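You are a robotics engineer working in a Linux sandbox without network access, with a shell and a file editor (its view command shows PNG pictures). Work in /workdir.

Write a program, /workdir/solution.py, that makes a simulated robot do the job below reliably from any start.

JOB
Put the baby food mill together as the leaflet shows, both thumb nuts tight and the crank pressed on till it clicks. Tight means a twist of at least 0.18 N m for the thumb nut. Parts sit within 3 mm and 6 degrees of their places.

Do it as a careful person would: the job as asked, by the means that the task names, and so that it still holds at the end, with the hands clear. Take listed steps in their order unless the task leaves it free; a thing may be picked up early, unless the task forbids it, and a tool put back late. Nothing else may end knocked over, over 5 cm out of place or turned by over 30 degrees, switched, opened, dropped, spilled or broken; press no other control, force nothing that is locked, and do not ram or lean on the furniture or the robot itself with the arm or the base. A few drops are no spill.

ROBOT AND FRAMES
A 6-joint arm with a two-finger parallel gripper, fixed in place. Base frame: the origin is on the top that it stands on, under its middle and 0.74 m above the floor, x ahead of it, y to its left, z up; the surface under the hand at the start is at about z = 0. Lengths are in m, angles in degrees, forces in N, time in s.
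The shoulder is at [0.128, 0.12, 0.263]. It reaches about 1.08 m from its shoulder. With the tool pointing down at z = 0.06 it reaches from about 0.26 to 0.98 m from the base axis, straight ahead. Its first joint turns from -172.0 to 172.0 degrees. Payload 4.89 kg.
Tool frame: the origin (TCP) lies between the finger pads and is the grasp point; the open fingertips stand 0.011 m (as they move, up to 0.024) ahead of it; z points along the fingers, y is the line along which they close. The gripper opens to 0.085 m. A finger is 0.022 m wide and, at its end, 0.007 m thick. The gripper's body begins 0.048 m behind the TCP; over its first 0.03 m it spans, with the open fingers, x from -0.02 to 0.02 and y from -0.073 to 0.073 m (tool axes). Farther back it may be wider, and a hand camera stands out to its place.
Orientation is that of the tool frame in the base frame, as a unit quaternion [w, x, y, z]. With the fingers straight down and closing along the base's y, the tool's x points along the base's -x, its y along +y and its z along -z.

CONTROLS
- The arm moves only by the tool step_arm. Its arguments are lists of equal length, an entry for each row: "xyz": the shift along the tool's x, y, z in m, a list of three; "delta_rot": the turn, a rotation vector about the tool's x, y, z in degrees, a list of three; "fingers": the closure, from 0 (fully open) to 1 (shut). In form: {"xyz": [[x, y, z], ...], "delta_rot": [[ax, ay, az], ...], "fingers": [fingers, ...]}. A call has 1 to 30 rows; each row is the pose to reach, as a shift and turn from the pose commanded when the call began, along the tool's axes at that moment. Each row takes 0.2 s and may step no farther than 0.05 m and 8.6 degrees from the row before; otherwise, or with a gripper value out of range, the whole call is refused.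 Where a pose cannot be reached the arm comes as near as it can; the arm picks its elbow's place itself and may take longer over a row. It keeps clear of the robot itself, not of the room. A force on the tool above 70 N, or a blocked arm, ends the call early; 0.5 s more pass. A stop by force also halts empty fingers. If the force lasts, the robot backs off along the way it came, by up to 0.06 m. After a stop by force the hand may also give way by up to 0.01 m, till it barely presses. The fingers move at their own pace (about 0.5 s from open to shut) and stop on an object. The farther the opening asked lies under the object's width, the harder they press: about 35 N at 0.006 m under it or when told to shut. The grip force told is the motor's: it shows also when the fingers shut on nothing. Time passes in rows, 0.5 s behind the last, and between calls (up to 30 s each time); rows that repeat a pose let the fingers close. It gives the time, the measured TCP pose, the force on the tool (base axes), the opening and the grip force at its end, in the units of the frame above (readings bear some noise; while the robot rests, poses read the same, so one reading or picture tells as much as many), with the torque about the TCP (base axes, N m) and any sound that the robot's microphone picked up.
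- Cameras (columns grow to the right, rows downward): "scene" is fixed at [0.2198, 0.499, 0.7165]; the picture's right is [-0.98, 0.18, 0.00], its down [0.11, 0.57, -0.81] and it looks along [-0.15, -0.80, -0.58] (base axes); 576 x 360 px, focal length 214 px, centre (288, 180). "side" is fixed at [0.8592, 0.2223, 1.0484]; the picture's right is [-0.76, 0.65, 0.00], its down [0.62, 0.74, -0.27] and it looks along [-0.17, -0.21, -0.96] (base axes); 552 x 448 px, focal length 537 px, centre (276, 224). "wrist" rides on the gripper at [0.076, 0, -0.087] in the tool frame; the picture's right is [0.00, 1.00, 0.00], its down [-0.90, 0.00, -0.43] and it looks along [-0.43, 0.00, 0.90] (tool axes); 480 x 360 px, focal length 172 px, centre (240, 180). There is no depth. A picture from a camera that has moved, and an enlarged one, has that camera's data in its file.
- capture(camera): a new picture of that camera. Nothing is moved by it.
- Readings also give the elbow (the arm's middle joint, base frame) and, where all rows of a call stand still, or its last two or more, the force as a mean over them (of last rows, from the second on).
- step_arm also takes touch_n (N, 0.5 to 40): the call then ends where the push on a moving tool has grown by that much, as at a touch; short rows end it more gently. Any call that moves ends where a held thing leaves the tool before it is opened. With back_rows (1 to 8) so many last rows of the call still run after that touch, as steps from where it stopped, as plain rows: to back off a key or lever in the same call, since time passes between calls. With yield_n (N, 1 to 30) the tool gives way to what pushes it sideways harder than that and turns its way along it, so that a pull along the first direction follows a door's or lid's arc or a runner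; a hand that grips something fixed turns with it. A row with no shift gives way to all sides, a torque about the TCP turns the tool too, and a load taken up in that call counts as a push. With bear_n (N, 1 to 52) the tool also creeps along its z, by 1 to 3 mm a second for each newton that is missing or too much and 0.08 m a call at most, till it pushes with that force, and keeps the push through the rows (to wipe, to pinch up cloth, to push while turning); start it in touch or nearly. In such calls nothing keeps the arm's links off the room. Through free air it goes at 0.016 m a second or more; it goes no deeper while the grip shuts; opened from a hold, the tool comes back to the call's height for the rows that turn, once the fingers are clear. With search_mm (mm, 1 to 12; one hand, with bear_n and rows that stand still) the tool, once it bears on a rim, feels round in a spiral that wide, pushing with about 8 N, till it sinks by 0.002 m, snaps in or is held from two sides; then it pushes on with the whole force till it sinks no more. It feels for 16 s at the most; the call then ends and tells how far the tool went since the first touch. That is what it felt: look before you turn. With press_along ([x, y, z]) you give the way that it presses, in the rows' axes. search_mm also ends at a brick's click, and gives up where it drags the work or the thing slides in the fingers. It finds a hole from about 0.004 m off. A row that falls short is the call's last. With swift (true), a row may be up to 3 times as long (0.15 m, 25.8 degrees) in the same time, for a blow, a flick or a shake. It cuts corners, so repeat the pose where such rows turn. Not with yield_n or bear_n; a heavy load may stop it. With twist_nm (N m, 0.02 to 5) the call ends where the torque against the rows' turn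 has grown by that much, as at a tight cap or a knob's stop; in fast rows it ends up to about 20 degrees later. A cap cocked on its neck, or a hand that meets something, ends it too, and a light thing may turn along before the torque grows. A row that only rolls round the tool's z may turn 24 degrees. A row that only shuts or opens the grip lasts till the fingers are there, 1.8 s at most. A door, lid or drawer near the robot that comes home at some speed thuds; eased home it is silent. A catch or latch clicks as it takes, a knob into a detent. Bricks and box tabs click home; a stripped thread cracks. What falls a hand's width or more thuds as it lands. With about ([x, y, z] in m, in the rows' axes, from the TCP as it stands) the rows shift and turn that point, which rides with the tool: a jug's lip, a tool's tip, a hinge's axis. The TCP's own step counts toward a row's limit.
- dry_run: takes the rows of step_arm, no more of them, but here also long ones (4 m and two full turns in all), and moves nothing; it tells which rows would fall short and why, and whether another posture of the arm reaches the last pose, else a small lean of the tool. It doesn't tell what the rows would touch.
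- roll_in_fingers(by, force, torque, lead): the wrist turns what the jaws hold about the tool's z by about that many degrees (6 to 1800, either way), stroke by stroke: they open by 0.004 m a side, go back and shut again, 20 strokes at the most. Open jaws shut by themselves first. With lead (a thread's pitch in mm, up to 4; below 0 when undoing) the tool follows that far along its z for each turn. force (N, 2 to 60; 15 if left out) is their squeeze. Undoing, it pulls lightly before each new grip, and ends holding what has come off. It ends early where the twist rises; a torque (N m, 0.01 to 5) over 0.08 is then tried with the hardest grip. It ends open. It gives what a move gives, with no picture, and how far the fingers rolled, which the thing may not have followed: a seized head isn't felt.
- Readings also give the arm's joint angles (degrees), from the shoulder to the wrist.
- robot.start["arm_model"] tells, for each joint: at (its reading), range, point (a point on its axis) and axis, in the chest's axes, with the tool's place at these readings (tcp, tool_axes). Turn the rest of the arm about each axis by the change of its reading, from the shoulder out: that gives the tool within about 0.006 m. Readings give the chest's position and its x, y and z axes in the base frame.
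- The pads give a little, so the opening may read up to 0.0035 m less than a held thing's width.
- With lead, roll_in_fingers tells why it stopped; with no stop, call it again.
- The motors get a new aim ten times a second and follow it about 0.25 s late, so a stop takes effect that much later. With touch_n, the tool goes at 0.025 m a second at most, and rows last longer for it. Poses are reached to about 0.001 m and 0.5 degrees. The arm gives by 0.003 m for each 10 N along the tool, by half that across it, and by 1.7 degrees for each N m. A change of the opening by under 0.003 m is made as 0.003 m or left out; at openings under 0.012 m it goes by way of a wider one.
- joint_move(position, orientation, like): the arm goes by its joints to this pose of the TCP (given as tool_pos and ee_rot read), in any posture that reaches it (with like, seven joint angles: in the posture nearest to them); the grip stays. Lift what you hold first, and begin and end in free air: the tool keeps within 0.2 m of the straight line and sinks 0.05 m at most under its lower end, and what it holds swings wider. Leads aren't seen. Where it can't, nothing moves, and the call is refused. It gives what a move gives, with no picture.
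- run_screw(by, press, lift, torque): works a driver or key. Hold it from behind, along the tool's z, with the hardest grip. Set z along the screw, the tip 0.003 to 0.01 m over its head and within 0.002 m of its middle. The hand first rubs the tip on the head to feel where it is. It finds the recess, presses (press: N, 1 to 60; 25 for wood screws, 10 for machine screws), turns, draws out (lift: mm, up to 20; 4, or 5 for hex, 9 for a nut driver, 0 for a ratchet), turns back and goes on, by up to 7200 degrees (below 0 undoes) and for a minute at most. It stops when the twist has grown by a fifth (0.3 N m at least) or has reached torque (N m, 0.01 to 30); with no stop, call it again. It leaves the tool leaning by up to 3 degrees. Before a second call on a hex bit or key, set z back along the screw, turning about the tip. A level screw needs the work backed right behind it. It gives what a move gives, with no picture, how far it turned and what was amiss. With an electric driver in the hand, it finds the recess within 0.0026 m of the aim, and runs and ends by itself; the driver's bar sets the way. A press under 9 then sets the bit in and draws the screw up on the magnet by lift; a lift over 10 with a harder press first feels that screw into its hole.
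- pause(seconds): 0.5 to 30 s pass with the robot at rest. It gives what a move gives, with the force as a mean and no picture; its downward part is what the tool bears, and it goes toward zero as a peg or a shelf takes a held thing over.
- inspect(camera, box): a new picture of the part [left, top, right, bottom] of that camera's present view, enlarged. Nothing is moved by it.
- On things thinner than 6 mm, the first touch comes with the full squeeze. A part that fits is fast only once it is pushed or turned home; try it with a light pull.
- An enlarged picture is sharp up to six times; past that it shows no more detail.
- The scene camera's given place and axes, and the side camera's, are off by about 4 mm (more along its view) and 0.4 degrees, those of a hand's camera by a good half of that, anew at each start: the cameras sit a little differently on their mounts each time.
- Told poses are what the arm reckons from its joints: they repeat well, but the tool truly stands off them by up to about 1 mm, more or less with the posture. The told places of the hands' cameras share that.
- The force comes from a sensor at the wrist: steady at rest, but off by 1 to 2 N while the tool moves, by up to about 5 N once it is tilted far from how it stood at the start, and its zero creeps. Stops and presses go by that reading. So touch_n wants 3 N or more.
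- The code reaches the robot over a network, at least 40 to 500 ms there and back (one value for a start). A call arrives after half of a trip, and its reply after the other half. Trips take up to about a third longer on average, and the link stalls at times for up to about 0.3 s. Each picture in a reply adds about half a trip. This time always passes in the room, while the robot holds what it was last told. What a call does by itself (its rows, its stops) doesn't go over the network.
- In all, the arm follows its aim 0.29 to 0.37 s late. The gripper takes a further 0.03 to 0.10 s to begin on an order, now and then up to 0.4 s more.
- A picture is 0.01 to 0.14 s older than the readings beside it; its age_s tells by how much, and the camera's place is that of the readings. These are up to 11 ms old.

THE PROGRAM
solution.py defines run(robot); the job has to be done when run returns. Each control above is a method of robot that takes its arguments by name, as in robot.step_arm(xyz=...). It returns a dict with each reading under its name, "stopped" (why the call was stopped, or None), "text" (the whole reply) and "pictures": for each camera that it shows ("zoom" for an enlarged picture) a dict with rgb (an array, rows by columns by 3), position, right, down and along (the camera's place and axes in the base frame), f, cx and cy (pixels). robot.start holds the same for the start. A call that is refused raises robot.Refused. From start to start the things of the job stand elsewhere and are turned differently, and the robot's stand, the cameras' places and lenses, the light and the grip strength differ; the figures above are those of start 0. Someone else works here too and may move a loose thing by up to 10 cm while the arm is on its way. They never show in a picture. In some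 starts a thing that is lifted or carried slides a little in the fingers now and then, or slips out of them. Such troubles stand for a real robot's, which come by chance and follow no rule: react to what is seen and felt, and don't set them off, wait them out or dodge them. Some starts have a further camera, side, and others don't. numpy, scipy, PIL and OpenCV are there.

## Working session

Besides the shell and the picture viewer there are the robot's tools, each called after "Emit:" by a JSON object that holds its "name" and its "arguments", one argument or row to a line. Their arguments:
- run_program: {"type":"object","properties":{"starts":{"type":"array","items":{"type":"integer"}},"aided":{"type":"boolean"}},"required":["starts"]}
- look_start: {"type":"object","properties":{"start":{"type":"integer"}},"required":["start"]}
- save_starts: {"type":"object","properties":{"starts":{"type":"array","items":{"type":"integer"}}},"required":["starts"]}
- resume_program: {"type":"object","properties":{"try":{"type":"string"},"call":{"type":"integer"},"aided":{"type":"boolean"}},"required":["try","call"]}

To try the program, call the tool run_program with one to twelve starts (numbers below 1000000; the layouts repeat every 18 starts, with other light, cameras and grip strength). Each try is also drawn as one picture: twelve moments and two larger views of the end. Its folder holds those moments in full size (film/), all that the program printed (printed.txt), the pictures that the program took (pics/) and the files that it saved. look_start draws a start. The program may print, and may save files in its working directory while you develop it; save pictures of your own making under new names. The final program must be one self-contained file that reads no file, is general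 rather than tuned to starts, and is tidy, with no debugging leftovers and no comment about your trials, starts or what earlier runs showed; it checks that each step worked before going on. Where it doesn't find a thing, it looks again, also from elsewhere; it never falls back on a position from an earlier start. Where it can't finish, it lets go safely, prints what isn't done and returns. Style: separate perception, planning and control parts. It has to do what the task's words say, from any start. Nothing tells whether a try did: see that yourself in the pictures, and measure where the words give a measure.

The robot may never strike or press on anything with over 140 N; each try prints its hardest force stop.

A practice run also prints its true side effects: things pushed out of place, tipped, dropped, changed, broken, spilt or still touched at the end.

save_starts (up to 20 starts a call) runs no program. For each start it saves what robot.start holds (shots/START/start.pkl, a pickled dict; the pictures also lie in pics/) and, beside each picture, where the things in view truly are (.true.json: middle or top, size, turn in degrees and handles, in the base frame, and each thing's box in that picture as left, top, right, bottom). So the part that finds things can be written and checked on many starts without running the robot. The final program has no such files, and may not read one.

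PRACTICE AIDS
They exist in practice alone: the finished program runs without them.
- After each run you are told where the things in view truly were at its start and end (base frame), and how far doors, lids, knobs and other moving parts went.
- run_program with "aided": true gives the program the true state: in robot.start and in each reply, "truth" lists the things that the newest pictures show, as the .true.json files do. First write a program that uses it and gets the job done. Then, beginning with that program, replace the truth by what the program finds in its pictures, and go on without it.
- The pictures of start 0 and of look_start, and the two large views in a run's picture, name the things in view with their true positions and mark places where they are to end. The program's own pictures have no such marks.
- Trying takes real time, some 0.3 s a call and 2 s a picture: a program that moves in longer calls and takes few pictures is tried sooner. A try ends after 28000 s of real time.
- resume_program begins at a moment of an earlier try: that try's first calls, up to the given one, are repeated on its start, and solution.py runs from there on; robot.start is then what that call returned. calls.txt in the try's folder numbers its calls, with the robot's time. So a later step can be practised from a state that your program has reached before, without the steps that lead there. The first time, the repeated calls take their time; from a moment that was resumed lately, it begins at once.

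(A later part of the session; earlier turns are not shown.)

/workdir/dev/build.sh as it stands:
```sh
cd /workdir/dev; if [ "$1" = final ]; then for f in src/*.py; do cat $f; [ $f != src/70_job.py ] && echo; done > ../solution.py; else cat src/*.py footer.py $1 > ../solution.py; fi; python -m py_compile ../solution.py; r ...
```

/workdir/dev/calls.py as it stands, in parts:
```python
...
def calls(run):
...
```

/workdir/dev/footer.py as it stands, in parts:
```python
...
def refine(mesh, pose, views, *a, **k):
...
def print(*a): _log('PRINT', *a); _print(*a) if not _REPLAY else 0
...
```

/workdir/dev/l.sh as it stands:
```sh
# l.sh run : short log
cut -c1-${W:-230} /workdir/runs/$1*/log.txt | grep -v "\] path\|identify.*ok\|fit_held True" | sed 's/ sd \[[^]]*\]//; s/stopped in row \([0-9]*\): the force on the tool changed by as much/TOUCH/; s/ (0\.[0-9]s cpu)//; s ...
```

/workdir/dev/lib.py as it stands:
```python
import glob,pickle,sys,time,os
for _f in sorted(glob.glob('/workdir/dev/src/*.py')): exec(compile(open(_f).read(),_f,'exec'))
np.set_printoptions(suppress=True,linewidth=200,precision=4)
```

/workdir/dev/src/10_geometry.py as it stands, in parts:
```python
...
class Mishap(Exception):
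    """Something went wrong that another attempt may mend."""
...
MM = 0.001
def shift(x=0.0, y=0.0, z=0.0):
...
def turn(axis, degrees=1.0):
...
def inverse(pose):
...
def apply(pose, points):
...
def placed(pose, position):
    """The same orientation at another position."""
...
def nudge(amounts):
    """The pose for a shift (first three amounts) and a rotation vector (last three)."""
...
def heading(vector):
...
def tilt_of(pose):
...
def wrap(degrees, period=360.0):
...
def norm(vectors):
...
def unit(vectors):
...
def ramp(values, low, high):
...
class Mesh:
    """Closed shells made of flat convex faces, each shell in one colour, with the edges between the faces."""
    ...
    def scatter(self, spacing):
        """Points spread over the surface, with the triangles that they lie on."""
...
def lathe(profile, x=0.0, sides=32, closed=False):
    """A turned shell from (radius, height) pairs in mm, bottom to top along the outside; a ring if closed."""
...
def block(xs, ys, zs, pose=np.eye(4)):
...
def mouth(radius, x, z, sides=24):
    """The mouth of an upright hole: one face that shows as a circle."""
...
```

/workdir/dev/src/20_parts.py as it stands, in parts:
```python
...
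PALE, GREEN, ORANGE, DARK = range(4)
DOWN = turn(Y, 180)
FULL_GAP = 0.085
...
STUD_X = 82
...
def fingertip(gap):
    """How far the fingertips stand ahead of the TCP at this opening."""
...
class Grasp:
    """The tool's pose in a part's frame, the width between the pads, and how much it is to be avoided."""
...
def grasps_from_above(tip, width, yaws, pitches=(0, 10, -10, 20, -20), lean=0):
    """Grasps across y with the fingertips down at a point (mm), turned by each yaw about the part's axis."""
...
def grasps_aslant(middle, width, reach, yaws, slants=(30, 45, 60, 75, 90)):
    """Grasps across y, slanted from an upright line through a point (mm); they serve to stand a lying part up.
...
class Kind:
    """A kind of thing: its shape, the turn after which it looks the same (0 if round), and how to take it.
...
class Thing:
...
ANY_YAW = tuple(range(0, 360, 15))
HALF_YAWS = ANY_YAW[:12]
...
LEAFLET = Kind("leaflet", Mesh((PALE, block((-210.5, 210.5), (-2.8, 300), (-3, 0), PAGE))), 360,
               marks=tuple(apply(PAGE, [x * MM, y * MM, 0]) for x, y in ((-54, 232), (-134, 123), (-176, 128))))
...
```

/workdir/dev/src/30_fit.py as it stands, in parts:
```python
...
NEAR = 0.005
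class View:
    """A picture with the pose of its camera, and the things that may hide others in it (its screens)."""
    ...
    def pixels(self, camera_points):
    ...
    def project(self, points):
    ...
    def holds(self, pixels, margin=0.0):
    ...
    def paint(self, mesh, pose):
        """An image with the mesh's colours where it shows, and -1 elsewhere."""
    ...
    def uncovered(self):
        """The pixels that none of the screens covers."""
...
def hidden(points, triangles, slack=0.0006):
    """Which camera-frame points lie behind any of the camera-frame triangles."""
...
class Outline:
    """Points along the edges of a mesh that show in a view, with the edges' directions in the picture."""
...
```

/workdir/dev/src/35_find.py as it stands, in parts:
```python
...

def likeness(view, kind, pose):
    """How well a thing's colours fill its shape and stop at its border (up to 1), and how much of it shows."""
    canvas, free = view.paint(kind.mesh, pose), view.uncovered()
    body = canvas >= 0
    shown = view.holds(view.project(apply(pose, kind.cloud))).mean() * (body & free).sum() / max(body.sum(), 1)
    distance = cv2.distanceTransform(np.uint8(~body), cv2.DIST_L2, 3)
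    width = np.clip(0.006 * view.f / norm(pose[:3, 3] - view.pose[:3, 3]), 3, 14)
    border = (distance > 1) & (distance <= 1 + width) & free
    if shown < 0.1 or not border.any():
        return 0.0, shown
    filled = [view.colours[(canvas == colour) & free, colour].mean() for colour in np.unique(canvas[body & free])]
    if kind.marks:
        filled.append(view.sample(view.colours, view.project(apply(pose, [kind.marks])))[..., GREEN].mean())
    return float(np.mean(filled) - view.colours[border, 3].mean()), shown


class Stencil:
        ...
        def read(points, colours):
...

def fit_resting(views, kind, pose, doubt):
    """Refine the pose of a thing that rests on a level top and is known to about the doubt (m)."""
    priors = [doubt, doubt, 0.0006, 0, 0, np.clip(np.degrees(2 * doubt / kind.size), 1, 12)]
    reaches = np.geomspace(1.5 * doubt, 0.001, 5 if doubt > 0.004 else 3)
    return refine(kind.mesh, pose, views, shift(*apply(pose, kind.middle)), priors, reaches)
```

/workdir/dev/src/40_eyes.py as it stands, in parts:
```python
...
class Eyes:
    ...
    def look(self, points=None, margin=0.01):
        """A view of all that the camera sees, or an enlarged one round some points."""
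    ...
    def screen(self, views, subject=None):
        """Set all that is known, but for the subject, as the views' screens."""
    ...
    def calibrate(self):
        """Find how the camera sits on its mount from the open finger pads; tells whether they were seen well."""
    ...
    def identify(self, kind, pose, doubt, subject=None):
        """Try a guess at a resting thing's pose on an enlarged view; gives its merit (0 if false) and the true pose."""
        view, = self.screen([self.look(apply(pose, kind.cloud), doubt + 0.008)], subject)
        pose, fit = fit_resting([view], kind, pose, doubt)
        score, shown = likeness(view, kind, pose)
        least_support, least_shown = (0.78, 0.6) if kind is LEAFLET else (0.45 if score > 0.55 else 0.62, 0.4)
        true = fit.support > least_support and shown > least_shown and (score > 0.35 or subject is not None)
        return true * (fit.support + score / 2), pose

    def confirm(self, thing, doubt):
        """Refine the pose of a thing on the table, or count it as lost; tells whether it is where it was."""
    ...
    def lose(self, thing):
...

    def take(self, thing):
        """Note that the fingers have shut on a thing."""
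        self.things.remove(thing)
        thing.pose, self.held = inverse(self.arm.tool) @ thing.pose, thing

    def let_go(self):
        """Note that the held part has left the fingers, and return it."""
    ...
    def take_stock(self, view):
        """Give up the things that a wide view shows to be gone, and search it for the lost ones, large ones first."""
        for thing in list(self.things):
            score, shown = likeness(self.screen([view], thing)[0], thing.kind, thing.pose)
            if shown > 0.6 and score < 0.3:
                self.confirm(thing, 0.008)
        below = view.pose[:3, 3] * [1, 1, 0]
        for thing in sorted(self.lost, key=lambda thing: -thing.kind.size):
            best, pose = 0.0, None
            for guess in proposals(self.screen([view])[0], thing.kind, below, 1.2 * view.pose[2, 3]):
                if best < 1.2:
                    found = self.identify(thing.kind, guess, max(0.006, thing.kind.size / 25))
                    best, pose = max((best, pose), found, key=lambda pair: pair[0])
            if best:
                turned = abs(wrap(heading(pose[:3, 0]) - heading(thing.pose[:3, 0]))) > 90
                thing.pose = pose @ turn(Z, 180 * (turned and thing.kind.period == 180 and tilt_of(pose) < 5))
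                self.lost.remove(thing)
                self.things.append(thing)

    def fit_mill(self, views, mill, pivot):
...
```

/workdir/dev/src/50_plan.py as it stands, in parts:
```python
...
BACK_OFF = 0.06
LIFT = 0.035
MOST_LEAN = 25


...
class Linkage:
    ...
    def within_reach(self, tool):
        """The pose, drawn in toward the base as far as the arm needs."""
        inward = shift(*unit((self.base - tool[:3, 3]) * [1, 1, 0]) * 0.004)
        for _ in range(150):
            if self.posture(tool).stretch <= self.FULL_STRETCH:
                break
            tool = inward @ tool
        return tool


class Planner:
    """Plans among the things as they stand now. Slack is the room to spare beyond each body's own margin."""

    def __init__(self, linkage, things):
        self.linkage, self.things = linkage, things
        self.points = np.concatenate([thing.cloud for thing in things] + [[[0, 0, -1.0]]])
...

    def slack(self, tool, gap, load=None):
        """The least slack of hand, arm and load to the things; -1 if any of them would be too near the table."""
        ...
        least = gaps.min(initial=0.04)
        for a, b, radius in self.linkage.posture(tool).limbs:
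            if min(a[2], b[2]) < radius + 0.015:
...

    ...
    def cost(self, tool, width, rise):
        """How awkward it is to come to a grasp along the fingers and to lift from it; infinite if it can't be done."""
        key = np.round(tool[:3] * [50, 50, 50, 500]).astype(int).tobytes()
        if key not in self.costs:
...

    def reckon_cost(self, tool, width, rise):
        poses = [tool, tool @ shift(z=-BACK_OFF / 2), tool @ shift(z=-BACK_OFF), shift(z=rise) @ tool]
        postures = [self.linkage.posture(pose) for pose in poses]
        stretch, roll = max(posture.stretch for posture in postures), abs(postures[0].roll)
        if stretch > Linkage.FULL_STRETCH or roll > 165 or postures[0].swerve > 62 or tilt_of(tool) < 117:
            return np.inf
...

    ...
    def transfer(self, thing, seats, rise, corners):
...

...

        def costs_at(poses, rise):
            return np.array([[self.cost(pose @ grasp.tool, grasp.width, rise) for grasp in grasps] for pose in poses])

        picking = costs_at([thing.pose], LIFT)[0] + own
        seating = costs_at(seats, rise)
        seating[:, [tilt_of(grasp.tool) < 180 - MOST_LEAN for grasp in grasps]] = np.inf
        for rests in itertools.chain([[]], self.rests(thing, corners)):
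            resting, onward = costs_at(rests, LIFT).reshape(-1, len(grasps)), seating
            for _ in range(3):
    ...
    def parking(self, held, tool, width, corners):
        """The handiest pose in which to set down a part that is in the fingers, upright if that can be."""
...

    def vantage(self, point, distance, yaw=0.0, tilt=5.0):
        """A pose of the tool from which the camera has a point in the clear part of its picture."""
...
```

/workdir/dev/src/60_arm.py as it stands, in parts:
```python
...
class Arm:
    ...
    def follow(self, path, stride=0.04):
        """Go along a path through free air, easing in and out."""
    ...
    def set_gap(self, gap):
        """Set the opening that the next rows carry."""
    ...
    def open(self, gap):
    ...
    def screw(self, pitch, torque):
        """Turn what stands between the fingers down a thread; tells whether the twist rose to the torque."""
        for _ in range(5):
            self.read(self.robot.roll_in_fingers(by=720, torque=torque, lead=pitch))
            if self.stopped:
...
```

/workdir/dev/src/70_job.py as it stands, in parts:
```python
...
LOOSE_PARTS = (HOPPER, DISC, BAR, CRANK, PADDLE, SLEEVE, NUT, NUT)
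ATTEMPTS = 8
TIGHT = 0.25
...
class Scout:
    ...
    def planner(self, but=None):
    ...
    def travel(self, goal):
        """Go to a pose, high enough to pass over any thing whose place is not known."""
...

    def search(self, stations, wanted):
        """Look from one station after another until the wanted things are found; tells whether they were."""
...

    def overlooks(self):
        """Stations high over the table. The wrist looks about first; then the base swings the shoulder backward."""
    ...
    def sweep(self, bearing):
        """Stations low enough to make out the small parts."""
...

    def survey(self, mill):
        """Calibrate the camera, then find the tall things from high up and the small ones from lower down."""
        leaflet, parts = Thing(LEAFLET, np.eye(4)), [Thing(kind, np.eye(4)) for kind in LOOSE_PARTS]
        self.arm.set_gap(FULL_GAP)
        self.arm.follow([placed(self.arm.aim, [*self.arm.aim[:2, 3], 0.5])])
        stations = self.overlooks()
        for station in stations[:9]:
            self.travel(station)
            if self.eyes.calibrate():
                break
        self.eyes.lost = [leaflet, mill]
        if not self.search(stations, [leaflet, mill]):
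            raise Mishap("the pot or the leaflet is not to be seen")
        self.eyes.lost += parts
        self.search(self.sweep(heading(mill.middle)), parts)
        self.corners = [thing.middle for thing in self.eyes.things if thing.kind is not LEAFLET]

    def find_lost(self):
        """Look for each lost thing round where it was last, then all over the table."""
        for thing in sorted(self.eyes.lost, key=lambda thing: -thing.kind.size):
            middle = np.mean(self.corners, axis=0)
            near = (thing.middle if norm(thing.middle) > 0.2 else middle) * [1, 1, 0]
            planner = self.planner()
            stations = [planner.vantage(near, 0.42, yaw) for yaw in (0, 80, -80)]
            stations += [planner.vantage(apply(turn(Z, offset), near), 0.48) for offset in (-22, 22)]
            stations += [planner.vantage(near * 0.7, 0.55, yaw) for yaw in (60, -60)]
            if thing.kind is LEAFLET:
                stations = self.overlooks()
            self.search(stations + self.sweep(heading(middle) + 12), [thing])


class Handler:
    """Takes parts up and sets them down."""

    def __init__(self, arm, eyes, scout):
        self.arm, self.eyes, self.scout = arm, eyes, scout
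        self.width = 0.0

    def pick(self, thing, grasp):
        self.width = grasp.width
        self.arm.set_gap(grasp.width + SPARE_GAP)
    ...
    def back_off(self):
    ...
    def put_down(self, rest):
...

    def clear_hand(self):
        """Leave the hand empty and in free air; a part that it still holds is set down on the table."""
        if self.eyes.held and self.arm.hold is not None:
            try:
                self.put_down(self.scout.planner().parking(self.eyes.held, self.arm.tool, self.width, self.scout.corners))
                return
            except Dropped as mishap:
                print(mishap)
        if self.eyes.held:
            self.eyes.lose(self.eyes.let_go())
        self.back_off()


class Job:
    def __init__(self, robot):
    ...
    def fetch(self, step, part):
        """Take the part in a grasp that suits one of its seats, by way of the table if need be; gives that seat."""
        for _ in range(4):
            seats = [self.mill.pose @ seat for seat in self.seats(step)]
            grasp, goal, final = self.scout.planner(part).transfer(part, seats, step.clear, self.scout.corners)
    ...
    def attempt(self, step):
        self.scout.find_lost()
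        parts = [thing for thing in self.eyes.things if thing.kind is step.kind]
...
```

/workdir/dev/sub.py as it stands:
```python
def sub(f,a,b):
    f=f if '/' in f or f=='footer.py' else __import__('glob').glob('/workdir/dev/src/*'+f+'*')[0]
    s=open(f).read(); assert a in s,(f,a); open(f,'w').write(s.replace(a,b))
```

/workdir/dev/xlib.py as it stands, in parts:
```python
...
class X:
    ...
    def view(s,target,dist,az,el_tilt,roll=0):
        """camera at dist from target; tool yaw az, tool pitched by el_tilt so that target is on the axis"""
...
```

```bash
cd /workdir/dev && sh l.sh 019_start2 | head -12; python calls.py 019_start2 0 8 | cut -c1-200; sh l.sh 019_start4 | grep -n "" | sed -n '/\[19[5-9] /,/\[217 /p' | cut -c1-190; python calls.py 019_start4 197 204 | cut -c1-220
```

```text
[3 5s] calibrate True [0.35 0.59 0.79 0.02 0.05 0]
[6 7s]   fit#1 leaflet (313.9 -162.7 -0.1 | yaw 130.4 tilt 0.0) d [-15.60 1.28 -0.02 0 0 4.37] sup 0.88 n 328
[7 7s]   fit#2 pot (585.1 23.7 0.4 | yaw 50.4 tilt 0.0) d [-3.82 -4.36 0.36 0 0 2.37] sup 0.84 n 366
[7 7s] PRINT hopper on the studs: the hopper is not to be seen
[8 11s] PRINT hopper on the studs: the hopper is not to be seen
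[9 14s] PRINT hopper on the studs: the hopper is not to be seen
[10 17s] PRINT hopper on the studs: the hopper is not to be seen
[11 21s]   >> step_arm {} [0.1088, 0.0371, 0.8142] gap 0.0851 F [1.3, 0.1, 0.7] M [0.01, 0.13, -0.02] out of reach, approached as far as the arm can: row 13 (row 13: the arm is stretched; short by 0.006 m and 0.0 degrees)
[11 21s] PRINT hopper on the studs: the hopper is not to be seen
[12 22s]   >> step_arm {} [0.1067, 0.0358, 0.814] gap 0.0851 F [1.8, -0.3, 1.0] M [0.06, 0.16, -0.04] out of reach, approached as far as the arm can: row 1 (row 1: the arm is stretched; short by 0.005 m and 0.0 degrees)
[13 22s] PRINT hopper on the studs: row 1 steps farther than a row can; nothing moved
[14 24s]   >> step_arm {} [0.197, 0.0769, 0.8181] gap 0.0851 F [1.2, -0.8, 0.2] M [0.07, 0.1, -0.04] out of reach, approached as far as the arm can: row 7 (row 7: joint 3 at its end (1 is at the shoulder); short by 0.014 m and 0.0
0 start 0 [] {} 0.0 [0.4777, 0.3199, 0.2637] [0.0, 0.0, 1.0, 0.0] F [0.0, 0.0, 0.0] M [0.0, 0.0, 0.0] gap 0.0851 0.0 
1 step_arm 10 [0.0, 0.0, -236.3] {} 2.7 [0.4778, 0.3199, 0.5] [0.0, 0.0, 1.0, 0.0] F [-0.4, 0.0, 0.1] M [0.01, -0.07, -0.01] gap 0.0851 0.0 
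2 step_arm 9 [21.8, -9.1, -102.7] {} 5.2 [0.4556, 0.3107, 0.6029] [-0.154, -0.195, 0.968, -0.03] F [0.8, -0.7, 0.4] M [0.1, 0.04, -0.07] gap 0.0851 0.1 
3 inspect {'camera': 'wrist', 'box': [128, 158, 351, 325]}
4 step_arm 3 [-0.1, -0.0, 0.0] {} 6.7 [0.4556, 0.3107, 0.6029] [-0.154, -0.195, 0.968, -0.03] F [0.9, -0.7, 0.3] M [0.1, 0.06, -0.07] gap 0.0851 0.0 
5 capture {'camera': 'wrist'}
6 inspect {'camera': 'wrist', 'box': [0, 0, 209, 157]}
7 inspect {'camera': 'wrist', 'box': [119, 140, 200, 202]}
8 step_arm 7 [18.4, -5.1, -54.0] {} 11.1 [0.4569, 0.3056, 0.6599] [-0.154, -0.195, 0.968, -0.03] F [1.0, -0.5, -0.2] M [0.06, 0.11, -0.08] gap 0.0851 0.1 
138:[195 449s]   fit#79 mill (642.3 79.3 -1.5 | yaw 35.8 tilt 0.2) d [0.37 1.46 0.09 -0.03 -0.16 0.19] sup 0.89 n 271
139:[195 449s]   fit#80 nut (709.2 126.7 130.7 | yaw 65.2 tilt 0.4) d [-0.09 -0.79 -0.05 -0.11 -0.17 -0.61] sup 0.83 n 349
140:[195 449s] inspect thumb nut (82.3 -0.7 132.0 | yaw 29.4 tilt 0.2) misfit 0.36
141:[195 449s] transfer thumb nut pick (904.0 -245.0 29.0 | yaw 134.9 tilt 170.0) roll 21 str 0.897 -> (572.0 28.7 164.7 | yaw -144.2 tilt 169.8) roll -51 final True
142:[197 455s]   fit#81 nut (905.5 -249.8 -0.4 | yaw 0.5 tilt 0.0) d [-1.34 -1.86 -0.39 0 0 0.54] sup 0.75 n 264
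143:[199 460s] feel left -0.2 F [ 0.  -0.1  0.8] 
144:[200 460s]   fit#82 nut (905.1 -249.8 -0.4 | yaw 0.6 tilt 0.0) d [-0.42 0.02 -0.09 0 0 0.13] sup 0.84 n 280
145:[201 461s] grip 28.0 -> 27.2 F [ 0.5 -0.7  1. ]
146:[203 466s]   >> step_arm {} [0.7905, -0.118, 0.1693] gap 0.0 F [0.5, -0.5, 0.5] M [0.08, 0.07, 0.04] heard: thud / stopped in row 9: the held thing left the tool; the commanded pose is n
147:[203 466s] PRINT second thumb nut tight: the part slipped out of the fingers
148:[203 466s] lose thumb nut
149:[207 471s]   fit#83 nut (684.3 -136.1 -0.0 | yaw 0.2 tilt 0.0) d [-0.13 -1.98 -0.03 0 0.00 0.20] sup 0.58 n 146
150:[208 471s]   fit#84 nut (684.3 -136.1 -0.0 | yaw 0.5 tilt 0.0) d [3.89 9.97 -0.04 0 0 0.53] sup 0.60 n 146
151:[208 471s] transfer thumb nut pick (688.0 -138.1 28.9 | yaw 150.5 tilt 170.0) roll 5 str 0.700 -> (578.8 33.6 164.7 | yaw -144.2 tilt 170.2) roll -43 final True
152:[210 475s]   fit#85 nut (683.2 -136.3 -0.4 | yaw 1.8 tilt 0.0) d [-1.12 -0.20 -0.36 0 0 1.25] sup 0.39 n 277
153:[210 475s] identify thumb nut like 0.80 shown 1.00 REJECTED
154:[210 475s] lose thumb nut
155:[210 475s] PRINT second thumb nut tight: the thumb nut is not where it was
156:[214 481s]   fit#86 nut (684.6 -135.9 -0.0 | yaw 1.1 tilt 0.0) d [1.44 -1.19 -0.05 0 0 1.10] sup 0.63 n 126
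157:[215 481s]   fit#87 nut (684.7 -135.9 -0.1 | yaw 1.2 tilt 0.0) d [-10.46 -1.25 -0.07 0 0 1.18] sup 0.63 n 126
158:[215 481s] transfer thumb nut pick (688.4 -137.9 28.9 | yaw 151.2 tilt 170.0) roll 4 str 0.701 -> (578.8 33.6 164.7 | yaw -144.2 tilt 170.2) roll -43 final True
159:[217 485s]   fit#88 nut (683.1 -136.8 -0.3 | yaw 6.7 tilt 0.0) d [-1.64 -0.93 -0.23 0 0 5.54] sup 0.41 n 277
197 inspect {'camera': 'wrist', 'box': [199, 145, 279, 205]}
198 step_arm 3 [-0.2, -2.4, 25.4] {} 456.9 [0.8985, -0.2428, 0.0623] [0.081, 0.379, 0.921, -0.033] F [0.0, -0.5, 0.3] M [0.09, -0.03, 0.04] gap 0.0413 0.1 
199 step_arm 11 [0.1, -0.0, 34.7] {'touch_n': 5} 459.8 [0.9023, -0.2465, 0.0283] [0.081, 0.375, 0.923, -0.033] F [0.0, -0.1, 0.8] M [0.05, 0.01, 0.02] gap 0.0413 0.1 
200 inspect {'camera': 'wrist', 'box': [198, 178, 281, 240]}
201 step_arm 1 [0.0, 0.0, 0.0] {} 461.3 [0.9022, -0.2464, 0.0284] [0.081, 0.375, 0.923, -0.033] F [0.5, -0.7, 1.0] M [0.14, 0.08, 0.02] gap 0.0272 41.8 
202 step_arm 7 [-6.1, -0.0, -34.5] {} 463.5 [0.9025, -0.2467, 0.0637] [0.081, 0.375, 0.923, -0.033] F [-0.4, -0.6, -0.5] M [0.09, -0.1, 0.02] gap 0.0272 41.7 
203 step_arm 18 [399.5, -34.0, -205.7] {} 466.0 [0.7905, -0.118, 0.1693] [0.076, 0.123, 0.989, -0.01] F [0.5, -0.5, 0.5] M [0.08, 0.07, 0.04] gap 0.0 24.1 stopped in row 9: the held thing left the tool; the commanded pos
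204 step_arm 8 [0.0, -0.0, -60.0] {} 468.4 [0.7812, -0.1155, 0.2286] [0.075, 0.123, 0.989, -0.009] F [0.4, -1.2, -0.1] M [0.17, 0.06, 0.04] gap 0.0 23.9 
```

```bash
cd /workdir/dev && python g.py 019_start4 1 83 85 81
```

```text
(no output)
```

View /workdir/dev/a.png

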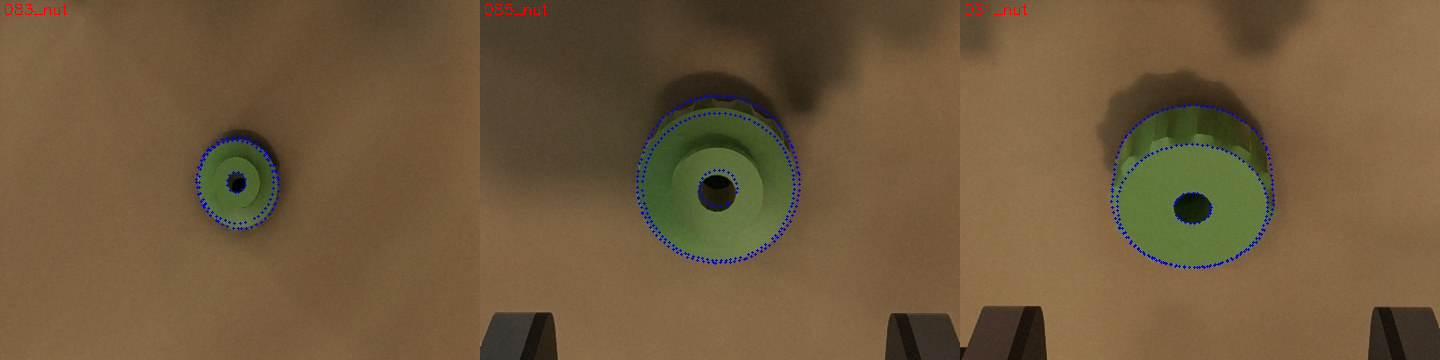

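```bash
cd /workdir/dev && cat > t11.py <<'EOF'
from lib import *
from calls import calls
C=calls('019_start4')
idx=[i for i in range(205,len(C)) if C[i][0]=='inspect']
print(idx)
import re
cal=[float(x) for x in re.search(r'calibrate True \[(.*?)\]',open('/workdir/runs/019_start4/log.txt').read()).group(1).split()]
cor=nudge(np.array(cal)*[1e-3,1e-3,1e-3,1,1,1])
V=[View(C[i][2]['pictures']['zoom'],cor) for i in (207,210,217)]
FL=shift(z=.016)@turn(X,180)
def mesh(rb,h1,rc,h2): return Mesh((GREEN, lathe([(rb,0),(rb,h1),(rc,h2),(14.2,h2+.01),(14.2,14.2),(13.87,15.2),(13.12,16)]), (mouth(3.25,0,0)[0],[list(range(24))[::-1]]), mouth(3.25,0,16)))
best=[]
for rb in (6.5,7,7.5,8):
  for h1 in (2,3,4,5):
    for h2 in (5,6,7,8,9):
      m=mesh(rb,h1,13.2,h2)
      p,f=refine(m,shift(.6835,-.1365)@FL,V[1:],shift(.6835,-.1365,.008),[.002,.002,.0006,0,0,0],[.002,.001,.0007])
      best.append((round(f.support,3),rb,h1,h2,np.round(p[:3,3]*1e3,1)))
best.sort(key=lambda t:-t[0])
for b in best[:8]: print(b)
im=C[210][2]['pictures']['zoom']['rgb'][70:290,130:350,::-1]; im=cv2.resize(im,None,fx=3,fy=3,interpolation=cv2.INTER_CUBIC)
im=np.clip(im*1.6,0,255).astype(np.uint8); im2=im.copy()
b=best[0]; 
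for q in Outline(mesh(b[1],b[2],13.2,b[3]),inverse(V[1].pose)@placed(FL,b[4]/1e3),V[1],700,5).pixels: cv2.circle(im2,tuple(np.round((q-[130,70]+.5)*3).astype(int)),1,(255,0,0),-1)
cv2.imwrite('a.png',np.hstack([im,im2]))
EOF
python t11.py
```

```text
[207, 208, 210, 214, 215, 217, 221, 222, 223, 225, 229, 230, 231, 233, 237, 238, 239, 241, 245, 246, 247, 249, 253, 254, 255, 257]
(0.842, 8, 3, 5, array([ 683.8, -137. ,   15.5]))
(0.835, 8, 5, 5, array([ 683.9, -137.1,   15.4]))
(0.833, 8, 4, 5, array([ 683.9, -137.1,   15.4]))
(0.822, 8, 5, 6, array([ 683.9, -137.1,   15.8]))
(0.816, 8, 4, 6, array([ 683.9, -137.1,   16. ]))
(0.698, 8, 5, 7, array([ 684. , -137.1,   16.4]))
(0.687, 7.5, 5, 6, array([ 684.1, -137.1,   15.7]))
(0.661, 7.5, 4, 6, array([ 684. , -137.1,   15.8]))
```

View /workdir/dev/a.png

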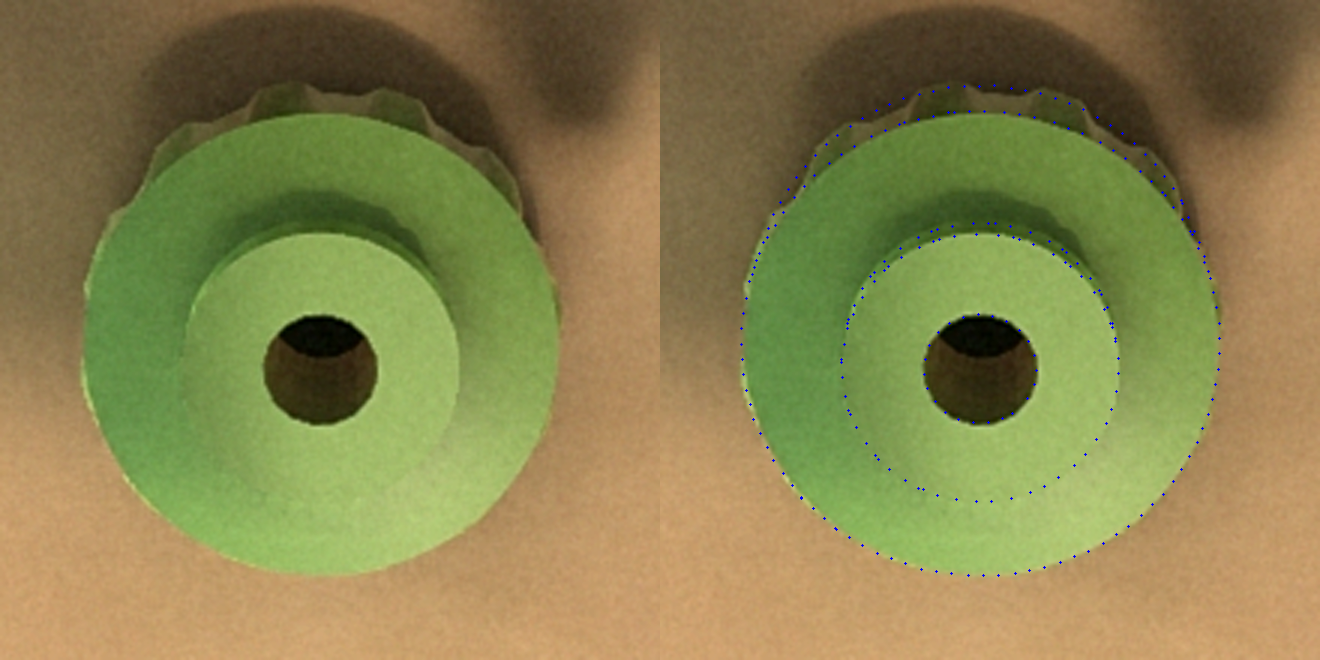

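```bash
cd /workdir/dev && cp -r src /workdir/dev/o/src_019 && cat > e.py <<'EOF'
from sub import sub
sub('geometry','''    """The mouth of an upright hole: one face that shows as a circle."""
    angles = np.arange(sides) * 2 * np.pi / sides
''','''    """The mouth of an upright hole: one face that shows as a circle, from below if it is at the foot."""
    angles = np.arange(sides) * (2 if z else -2) * np.pi / sides
''')
sub('parts','''    """The tool's pose in a part's frame, the width between the pads, and how much it is to be avoided."""

    tool: np.ndarray
    width: float
    cost: float
''','''    """The tool's pose in a part's frame, the width between the pads, and how much it is to be avoided.

    Only a true grasp holds the part well enough to put it on its pins.
    """

    tool: np.ndarray
    width: float
    cost: float
    true: bool = False
''')
sub('parts','''                  width, abs(pitch) / 10)
''','''                  width, abs(pitch) / 10, True)
''')
sub('parts','''        corner = 0.011 * np.cos(np.radians(slant))
        tip = shift(*np.array(middle) * MM) @ turn(Z, yaw) @ shift(corner - reach * MM, 0, -corner)
        result.append(Grasp(tip @ turn(Y, slant) @ DOWN @ turn(Z, flip) @ shift(z=-fingertip(width)),
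                            width, 3 + abs(slant - 45) / 15))
    return result
''','''        corner = 0.011 * np.cos(np.radians(slant))
        tip = shift(*np.array(middle) * MM) @ turn(Z, yaw) @ shift(corner - reach * MM, 0, -corner)
        result.append(Grasp(tip @ turn(Y, slant) @ DOWN @ turn(Z, flip) @ shift(z=-fingertip(width)),
                            width, 3 + abs(slant - 45) / 15))
    return result


def makeshift(grasps, pose):
    """The same grasps moved by a pose; they only serve to take a part from an awkward place."""
    return [Grasp(pose @ grasp.tool, grasp.width, grasp.cost + 3) for grasp in grasps]


def overturned(height):
    """The pose that stands a part of this height (mm) on its head."""
    return shift(z=height * MM) @ turn(X, 180)
''')
sub('parts','''    Tumbles are the turns that lay it down in other ways; marks are points at which it is printed in green.
''','''    Tumbles are the turns that lay it down in other ways; marks are points at which it is printed in green.
    A reversible thing is the same either way up.
''')
sub('parts','''    marks: tuple = ()
''','''    marks: tuple = ()
    reversible: bool = False
''')
sub('parts','''    @cached_property
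    def rests(self):
''','''    @cached_property
    def skin(self):
        """Points that cover its surface closely, with their colours."""
        points, triangles = self.mesh.scatter(0.002)
        return points, self.mesh.colours[triangles]

    @cached_property
    def rests(self):
''')
sub('parts','''    grasps_from_above((0, 0, 56), 8, HALF_YAWS))
''','''    grasps_from_above((0, 0, 56), 8, HALF_YAWS)
    + grasps_aslant((0, 0, 50), 8, 6, ANY_YAW) + grasps_aslant((0, 0, 76), 8, 6, ANY_YAW[::2]))
''')
sub('parts','''SLEEVE = Kind("sleeve", Mesh((ORANGE, lathe([(9.5, 0), (9.5, 29)]), mouth(4.3, 0, 29))), 0,
              grasps_from_above((0, 0, 12), 19, HALF_YAWS))

BAR = Kind("bridge bar", Mesh((
    PALE, block((-100, 100), (-12, 12), (0, 8)), mouth(4.5, 0, 8), *[mouth(3.5, x, 8) for x in (-STUD_X, STUD_X)])), 180,
    grasps_from_above((0, 0, 1.8), 24, [0], (0, 8, -8, 16, -16)))

NUT = Kind("thumb nut", Mesh((
    GREEN, lathe([(8, 0), (8, 5)], sides=24), lathe([(14.3, 5), (14.2, 14.2), (13.87, 15.2), (13.12, 16)]),
    mouth(3.25, 0, 16))), 0,
    grasps_from_above((0, 0, 3.5), 28, HALF_YAWS))
''','''SLEEVE = Kind("sleeve", Mesh((
    ORANGE, lathe([(9.5, 0), (9.5, 29)]), mouth(4.3, 0, 0), mouth(4.3, 0, 29))), 0,
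    grasps_from_above((0, 0, 12), 19, HALF_YAWS) + grasps_aslant((0, 0, 20), 19, 6.5, ANY_YAW),
    (turn(X, 90),), reversible=True)

BAR_GRASPS = grasps_from_above((0, 0, 1.8), 24, [0], (0, 8, -8, 16, -16))
BAR = Kind("bridge bar", Mesh((
    PALE, block((-100, 100), (-12, 12), (0, 8)),
    *[mouth(radius, x, z) for radius, x in ((3.5, -STUD_X), (4.5, 0), (3.5, STUD_X)) for z in (0, 8)])), 180,
    BAR_GRASPS + [grasp for x in (-0.06, -0.03, 0.03, 0.06) for grasp in makeshift(BAR_GRASPS, shift(x))],
    reversible=True)

NUT_GRASPS = grasps_from_above((0, 0, 3.5), 28, HALF_YAWS) + grasps_aslant((0, 0, 18), 28, 11.8, ANY_YAW)
NUT = Kind("thumb nut", Mesh((
    GREEN, lathe([(8, 0), (8, 5)], sides=24), lathe([(14.3, 5), (14.2, 14.2), (13.87, 15.2), (13.12, 16)]),
    mouth(3.25, 0, 0), mouth(3.25, 0, 16))), 0,
    NUT_GRASPS + makeshift(NUT_GRASPS, overturned(16)), (turn(X, 90), turn(X, 180)))
''')
sub('parts','''    grasps_from_above((0, 0, 4), 22, [0]) + grasps_aslant((49, 0, 27), 21, 8, (90, -90)),
''','''    grasps_from_above((0, 0, 4), 22, [0]) + grasps_aslant((49, 0, 27), 21, 8, (90, -90))
    + makeshift(grasps_aslant((0, 0, 27), 21, 8, ANY_YAW[::2], (0, 30, 60, 90)), shift(0.049)),
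''')
sub('plan','''MOST_LEAN = 25
''','')
sub('plan','''[tilt_of(grasp.tool) < 180 - MOST_LEAN for grasp in grasps]''','''[not grasp.true for grasp in grasps]''')
sub('job','slack(station, FULL_GAP) > 0.01','slack(station, FULL_GAP) > 0')
EOF
python e.py
cat > src/37_rummage.py <<'EOF'

# =====================================================================================
# Perception: finding a part that has fallen, however it lies
# =====================================================================================


class Evidence:
    """Where a view shows colours that the known things don't account for (1), or rules a colour out (below 0)."""

    def __init__(self, view, things, distance):
        self.view = view
        depths = np.full((3, *view.size[::-1]), 9, np.float32)
        for thing in things:
            points, colours = thing.kind.skin
            seen = apply(inverse(view.pose) @ thing.pose, points)
            keep = view.holds(view.pixels(seen)) & (seen[:, 2] > NEAR)
            columns, rows = np.round(view.pixels(seen[keep])).astype(int).T
            np.minimum.at(depths, (colours[keep], rows, columns), seen[keep, 2])
        splat = np.ones((2 * int(0.0015 * view.f / distance) + 3,) * 2)
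        depths = np.dstack([cv2.erode(depth, splat) for depth in depths])
        depth = depths.min(2)
        expected = cv2.dilate(np.uint8(depths < np.minimum(depth + 0.006, 9)[:, :, None]), splat)
        shares = view.colours[:, :, :3]
        lit = ramp(view.brightness, 20, 40)[:, :, None]
        free = view.paint(view.hand, view.tool)[:, :, None] < 0
        self.odds = np.pad((shares * (1 - expected) - 0.7 * (1 - shares) * lit) * free, ((1, 1), (1, 1), (0, 0)))
        self.depth = np.pad(depth, 1)

    def spots(self, colours, count, chance):
        """Places on the known things or on the table, drawn from those behind the unexplained colours."""
        rows, columns = np.nonzero(self.odds[:, :, np.unique(colours)].max(2) > 0.5)
        drawn = chance.integers(0, max(len(rows), 1), count * (len(rows) > 0))
        rows, columns = rows[drawn], columns[drawn]
        eye = self.view.pose[:3, 3]
        rays = np.c_[(np.c_[columns, rows] - 1 - self.view.centre) / self.view.f, np.ones(len(rows))]
        rays = rays @ self.view.pose[:3, :3].T
        return eye + rays * np.minimum(self.depth[rows, columns], eye[2] / np.maximum(-rays[:, 2], 0.1))[:, None]

    def weigh(self, points, normals, colours):
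        """For each row of surface points, the mean odds at them, as far as they face the camera and aren't hidden."""
        to_camera = inverse(self.view.pose).astype(np.float32)
        seen = points @ to_camera[:3, :3].T + to_camera[:3, 3]
        facing = np.maximum(-((normals @ to_camera[:3, :3].T) * unit(seen)).sum(2), 0)
        columns, rows = np.moveaxis(np.clip(self.view.pixels(seen) + 1.5, 0, self.view.size + 1).astype(int), 2, 0)
        return (self.odds[rows, columns, colours] * facing * (seen[:, :, 2] < self.depth[rows, columns] + 0.006)).mean(1)


class Rummage:
    """Weighs poses of a part by the colours in several views. The part lies on the table or on the known things."""

    CELL = 0.003

    def __init__(self, kind, views, things, centre):
        self.kind, self.centre = kind, centre
        self.chance = np.random.default_rng(0)
        self.evidence = [Evidence(view, things, norm(view.pose[:3, 3] - centre)) for view in views]
        points, triangles = kind.mesh.scatter(kind.size / 40)
        chosen = self.chance.permutation(len(points))[:300]
        self.points = np.float32(points[chosen] - kind.middle)
        self.normals = np.float32(kind.mesh.normals[kind.mesh.owners[triangles[chosen]]])
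        self.colours = kind.mesh.colours[triangles[chosen]]
        relief = np.zeros((400, 400), np.float32)
        for thing in things:
            points = apply(thing.pose, thing.kind.skin[0])
            np.maximum.at(relief, self.cells(points), points[:, 2])
        self.relief = cv2.erode(relief, np.ones((3, 3)))

    def cells(self, points):
        return tuple(np.clip((points[..., i] - self.centre[i]) / self.CELL + 200, 0, 399).astype(int) for i in (0, 1))

    def weigh(self, turns, places):
        """The scores and the middles of poses; a place is x, y and the lift off whatever lies beneath."""
        matrices = np.float32(turns.as_matrix()).transpose(0, 2, 1)
        middles = np.float32(places * [1, 1, 0])
        points = self.points @ matrices + middles[:, None]
        middles[:, 2] = (self.relief[self.cells(points)] - points[:, :, 2]).max(1) + places[:, 2]
        points[:, :, 2] += middles[:, 2:]
        odds = [evidence.weigh(points, self.normals @ matrices, self.colours) for evidence in self.evidence]
        return 4 * np.mean(odds, axis=0) - 3 * np.abs(places[:, 2]), middles

    def score(self, pose):
        """About the share of a part at this pose that shows as unexplained colour."""
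        points, normals = apply(pose, self.points + self.kind.middle)[None], (self.normals @ pose[:3, :3].T)[None]
        return 4 * float(np.mean([evidence.weigh(points, normals, self.colours) for evidence in self.evidence]))

    def guesses(self, radius, count, draws=12000, climbers=150, steps=16):
        """Unlike poses within a radius of the centre, likeliest first, found by climbing from random ones."""
        chance, size = self.chance, self.kind.size
        spots = np.concatenate([evidence.spots(self.colours, 4000, chance) for evidence in self.evidence])
        spots = spots[norm((spots - self.centre)[:, :2]) < radius]
        if not len(spots):
            return []
        places = (spots[chance.integers(0, len(spots), draws)] + chance.normal(0, size / 5, (draws, 3))) * [1, 1, 0]
        rests = Rotation.from_matrix([rest[:3, :3] for rest in self.kind.rests])[chance.integers(0, len(self.kind.rests), draws)]
        tilts = chance.normal(0, 1, (draws, 3)) * [1, 1, 0] * chance.choice([0, 0.3, 1.2], (draws, 1))
        turns = Rotation.from_rotvec(chance.uniform(0, 2 * np.pi, (draws, 1)) * Z) * Rotation.from_rotvec(tilts) * rests
        scores, middles = self.weigh(turns, places)
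        best = np.argsort(-scores)[:climbers]
        for stride in np.geomspace(0.3, 0.03, steps):
            origin = np.repeat(best, 16)
            moves = chance.normal(0, stride, (len(origin), 6)) * (chance.random((len(origin), 6)) < 0.6)
            moves[::16] = 0
            turns = Rotation.from_rotvec(moves[:, 3:]) * turns[origin]
            places = places[origin] + moves[:, :3] * [size / 3, size / 3, 0.01]
            scores, middles = self.weigh(turns, places)
            best = scores.reshape(-1, 16).argmax(1) + 16 * np.arange(climbers)
        poses = []
        for i in best[np.argsort(-scores[best])]:
            pose = shift(*middles[i]) @ turn(turns[i].as_rotvec(degrees=True)) @ shift(*-self.kind.middle)
            if len(poses) < count and scores[i] > 0 and not any(self.kind.alike(pose, other) for other in poses):
                poses.append(pose)
        return poses
EOF
python - <<'EOF'
from sub import sub
sub('parts','''    @cached_property
    def rests(self):
''','''    def alike(self, a, b):
        """Whether two poses are much the same for a thing of this shape."""
        off = inverse(a) @ b
        tilt = min(tilt_of(off), 180 - tilt_of(off)) if self.reversible else tilt_of(off)
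        yaw = wrap(heading(off[:3, 0]), self.period) if self.period else 0
        return norm(apply(off, self.middle) - self.middle) < 0.004 + self.size / 25 and max(tilt, abs(yaw)) < 15

    @cached_property
    def rests(self):
''')
EOF
```

```text
(no output)
```

```bash
cd /workdir/dev && cat > e.py <<'EOF'
from sub import sub
sub('parts','''    @cached_property
    def rests(self):
''','''    def plainest(self, pose):
        """The plainest pose that looks the same: the right way up, and exactly at rest if it nearly is."""
        if self.reversible and tilt_of(pose) > 90:
            pose = pose @ overturned(2 * self.middle[2] / MM)
        if not self.period:
            pose = pose @ turn(Z, heading(pose[2, :3]) - 90)
        for rest in self.rests:
            level = shift(*apply(pose, self.middle)[:2]) @ turn(Z, heading((pose @ inverse(rest))[:3, 0])) @ rest
            if norm(apply(level, self.cloud) - apply(pose, self.cloud)).max() < 0.002:
                return level
        return pose

    @cached_property
    def rests(self):
''')
sub('find','''def likeness(view, kind, pose):
    """How well a thing's colours fill its shape and stop at its border (up to 1), and how much of it shows."""
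    canvas, free = view.paint(kind.mesh, pose), view.uncovered()
    body = canvas >= 0
    shown = view.holds(view.project(apply(pose, kind.cloud))).mean() * (body & free).sum() / max(body.sum(), 1)
''','''def bareness(view, thing):
    """The share of a thing's shape in which a view shows the bare table."""
    body = view.paint(thing.kind.mesh, thing.pose) >= 0
    return (1 - view.colours[body & view.uncovered(), 3]).sum() / max(body.sum(), 1)


def likeness(view, kind, pose):
    """How well a thing's colours fill its shape and stop at its border (up to 1), and how much of it shows."""
    canvas, free = view.paint(kind.mesh, pose), view.uncovered()
    body = canvas >= 0
    shown = view.holds(view.project(apply(pose, kind.cloud))).mean() * (body & free).sum() / max(body.sum(), 1)
''')
sub('find','''def fit_resting(views, kind, pose, doubt):
    """Refine the pose of a thing that rests on a level top and is known to about the doubt (m)."""
    priors = [doubt, doubt, 0.0006, 0, 0, np.clip(np.degrees(2 * doubt / kind.size), 1, 12)]
    reaches = np.geomspace(1.5 * doubt, 0.001, 5 if doubt > 0.004 else 3)
    return refine(kind.mesh, pose, views, shift(*apply(pose, kind.middle)), priors, reaches)
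''','''def fit_resting(views, kind, pose, doubt, freely=False):
    """Refine the pose of a resting thing that is known to about the doubt (m); freely, its height and tilt as well."""
    angle = np.clip(np.degrees(2 * doubt / kind.size), 1, 12)
    level = np.abs(pose[2, :3]).max() > 0.9999
    height, tilt = (doubt, angle) if freely else (0.0006, 0) if level else (0.001, 1.5)
    reaches = np.geomspace(1.5 * doubt, 0.001, 5 if doubt > 0.003 else 3)
    guesses = [pose, pose @ overturned(16)] if kind is NUT else [pose]
    return max((refine(kind.mesh, guess, views, shift(*apply(pose, kind.middle)),
                       [doubt, doubt, height, tilt, tilt, angle], reaches) for guess in guesses),
               key=lambda result: result[1].support)
''')
sub('eyes','''        least_support, least_shown = (0.78, 0.6) if kind is LEAFLET else (0.45 if score > 0.55 else 0.62, 0.4)
        true = fit.support > least_support and shown > least_shown and (score > 0.35 or subject is not None)
        return true * (fit.support + score / 2), pose
''','''        least_support, least_shown = (0.78, 0.6) if kind is LEAFLET else (0.45 if score > 0.55 else 0.58, 0.4)
        true = fit.support > least_support and (subject is not None or (shown > least_shown and score > 0.35))
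        return true * (fit.support + max(score, 0) / 2), pose
''')
sub('eyes','''            score, shown = likeness(self.screen([view], thing)[0], thing.kind, thing.pose)
            if shown > 0.6 and score < 0.3:
                self.confirm(thing, 0.008)
''','''            whole = view.holds(view.project(thing.cloud)).mean() > 0.7
            if whole and bareness(self.screen([view], thing)[0], thing) > 0.3:
                self.confirm(thing, 0.008)
''')
sub('eyes','''                self.lost.remove(thing)
                self.things.append(thing)
''','''                self.regain(thing)

    def trace(self, thing, views, hunch):
        """Make out a lost part, however it lies, in close views round the pose that it may have."""
        kind, best = thing.kind, 0.0
        rummage = Rummage(kind, self.screen(views), self.things, apply(hunch, kind.middle))
        for guess in [hunch] + rummage.guesses(kind.size / 2 + 0.03, 8):
            pose, fit = fit_resting(views, kind, guess, 0.004, freely=True)
            score = rummage.score(pose)
            if fit.support > 0.5 and score > 0.05 and fit.support + score / 2 > best:
                best, thing.pose = fit.support + score / 2, kind.plainest(pose)
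        if best:
            self.regain(thing)
''')
sub('eyes','''    def take(self, thing):
''','''    def regain(self, thing):
        self.lost.remove(thing)
        self.things.append(thing)

    def take(self, thing):
''')
s=open('src/70_job.py').read()
a=s.index('    def search(self'); b=s.index('    def overlooks(self')
s=s[:a]+'''    def visit(self, stations):
        """Go to each of the stations at which there is room, with the fingers out of the picture if they are empty."""
        for station in stations:
            if self.planner().slack(station, FULL_GAP, self.eyes.held) > 0:
                if not self.eyes.held:
                    self.arm.set_gap(FULL_GAP)
                self.travel(station)
                yield station

    def search(self, stations, wanted):
        """Look from one station after another until the wanted things are found at rest; gives the views."""
        views = []
        for _ in self.visit(itertools.takewhile(lambda _: set(wanted) & set(self.eyes.lost), stations)):
            views.append(self.eyes.look())
            self.eyes.take_stock(views[-1])
        return views

    def round(self, point, distance):
        """Stations on three sides of a point."""
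        return [self.linkage.vantage(point, distance, yaw) for yaw in (0, 100, -100)]

'''+s[b:]
a=s.index('    def survey(self'); b=s.index('class Handler')
s=s[:a]+'''    def survey(self, mill):
        """Calibrate the camera, then find the tall things from high up and the small ones from lower down."""
        leaflet, parts = Thing(LEAFLET, np.eye(4)), [Thing(kind, np.eye(4)) for kind in LOOSE_PARTS]
        self.arm.follow([placed(self.arm.aim, [*self.arm.aim[:2, 3], 0.5])])
        stations = self.overlooks()
        if not any(self.eyes.calibrate() for _ in self.visit(stations[:9])):
            raise Mishap("the camera does not make out the fingers")
        self.eyes.lost = [leaflet, mill]
        self.search(stations, [leaflet, mill])
        if self.eyes.lost:
            raise Mishap(f"the {self.eyes.lost[0].kind.name} is not to be seen")
        self.eyes.lost += parts
        self.search(self.sweep(heading(mill.middle)), parts)
        self.corners = [thing.middle for thing in self.eyes.things if thing.kind is not LEAFLET]
        for thing in self.eyes.lost:
            thing.pose = shift(*np.mean(self.corners, axis=0))

    def examine(self, thing, hunch):
        """Look closely, from three sides, for a lost part round the pose that it may have."""
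        place = apply(hunch, thing.kind.middle)
        views = [self.eyes.look([place], thing.kind.size / 2 + 0.035) for _ in self.visit(self.round(place, 0.3))]
        if views:
            self.eyes.trace(thing, views, hunch)

    def find(self, thing):
        """Look for a lost thing round where it was last, then all over the table."""
        place, views = thing.middle * [1, 1, 0], []
        wider = [self.linkage.vantage(apply(turn(Z, offset), place), 0.48) for offset in (-22, 22)]
        wider += [self.linkage.vantage(place * 0.7, 0.55, yaw) for yaw in (60, -60)]
        everywhere = self.sweep(heading(np.mean(self.corners, axis=0)) + 12)
        for stations, radius in ((self.round(place, 0.42), 0.25), (wider, 0.4), (everywhere, 0.58)):
            views += self.search(self.overlooks() if thing.kind is LEAFLET else stations, [thing])
            if not thing.kind.grasps:
                continue
            if thing in self.eyes.things:
                self.eyes.lose(thing)
                self.examine(thing, thing.pose)
            if thing in self.eyes.lost and views:
                hunches = Rummage(thing.kind, views, self.eyes.things, place).guesses(radius, 3, apart=0.05)
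                for hunch in itertools.takewhile(lambda _: thing in self.eyes.lost, hunches):
                    self.examine(thing, hunch)
            if thing in self.eyes.things:
                break

    def check_table(self):
        """Look over the whole table for things that have moved, and find those that are lost, large ones first."""
        if not self.eyes.lost:
            middle = np.mean([thing.middle for thing in self.eyes.things], axis=0)
            for _ in self.visit([self.linkage.vantage(middle, 0.55, tilt=12)]):
                self.eyes.take_stock(self.eyes.look())
        sought = set()
        while set(self.eyes.lost) - sought:
            things = sorted([thing for thing in self.eyes.lost if thing not in sought], key=lambda thing: -thing.kind.size)
            sought.update(things)
            for thing in things:
                if not (self.eyes.held and thing.kind.grasps):
                    self.find(thing)


'''+s[b:]
a=s.index('    def clear_hand(self'); b=s.index('class Job')
s=s[:a]+'''    def clear_hand(self):
        """Leave the hand empty and in free air; a part that it still holds is set down on the table."""
        if self.eyes.held and self.arm.hold is not None:
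            self.scout.check_table()
            self.put_down(self.scout.planner().parking(self.eyes.held, self.arm.tool, self.width, self.scout.corners))
        elif self.eyes.held:
            self.eyes.lose(self.eyes.let_go())
        if self.arm.tool[2, 3] < 0.2:
            self.back_off()


'''+s[b:]
s=s.replace('self.scout.find_lost()','self.scout.check_table()').replace('ATTEMPTS = 8','ATTEMPTS = 12').replace('''        for _ in range(4):
            seats''','''        for _ in range(5):
            seats''')
open('src/70_job.py','w').write(s)
s=open('src/50_plan.py').read()
a=s.index('    def vantage(self'); v=s[a:]; s=s[:a].rstrip()+'\n'
s=s.replace('''        return tool


class Planner''','''        return tool

'''+v.replace('self.linkage.','self.').rstrip()+'''


class Planner''')
s=s.replace('''        poses = [tool, tool @ shift(z=-BACK_OFF / 2), tool @ shift(z=-BACK_OFF), shift(z=rise) @ tool]
''','''        poses = [tool, tool @ shift(z=-BACK_OFF / 2), tool @ shift(z=-BACK_OFF), shift(z=rise) @ tool]
''')
s=s.replace('''        key = np.round(tool''','''        if tool[2, 2] > -np.cos(np.radians(MOST_SLANT)):
            return np.inf
        key = np.round(tool''').replace(' or tilt_of(tool) < 117','').replace('LIFT = 0.035\n','LIFT = 0.035\nMOST_SLANT = 63\n')
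s=s.replace('''        seating = costs_at(seats, rise)
        seating[:, [not grasp.true for grasp in grasps]] = np.inf
''','''        seating = np.array([[self.cost(seat @ grasp.tool, grasp.width, rise) if grasp.true else np.inf
                             for grasp in grasps] for seat in seats])
''').replace('def costs_at(poses, rise):','def costs_at(poses):').replace('grasp.width, rise) for grasp in grasps] for pose in poses])','grasp.width, LIFT) for grasp in grasps] for pose in poses])').replace('costs_at([thing.pose], LIFT)','costs_at([thing.pose])').replace('costs_at(rests, LIFT)','costs_at(rests)')
open('src/50_plan.py','w').write(s)
sub('rummage','def guesses(self, radius, count, draws','def guesses(self, radius, count, apart=0.0, draws')
sub('rummage','''            if len(poses) < count and scores[i] > 0 and not any(self.kind.alike(pose, other) for other in poses):
''','''            taken = any(self.kind.alike(pose, other) or norm(apply(other, self.kind.middle) - middles[i]) < apart
                        for other in poses)
            if len(poses) < count and scores[i] > 0 and not taken:
''')
EOF
python e.py && python -c "from lib import *; print([len(k.grasps) for k in LOOSE_PARTS])"
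```

```text
[84, 120, 50, 126, 480, 360, 720, 720]
```

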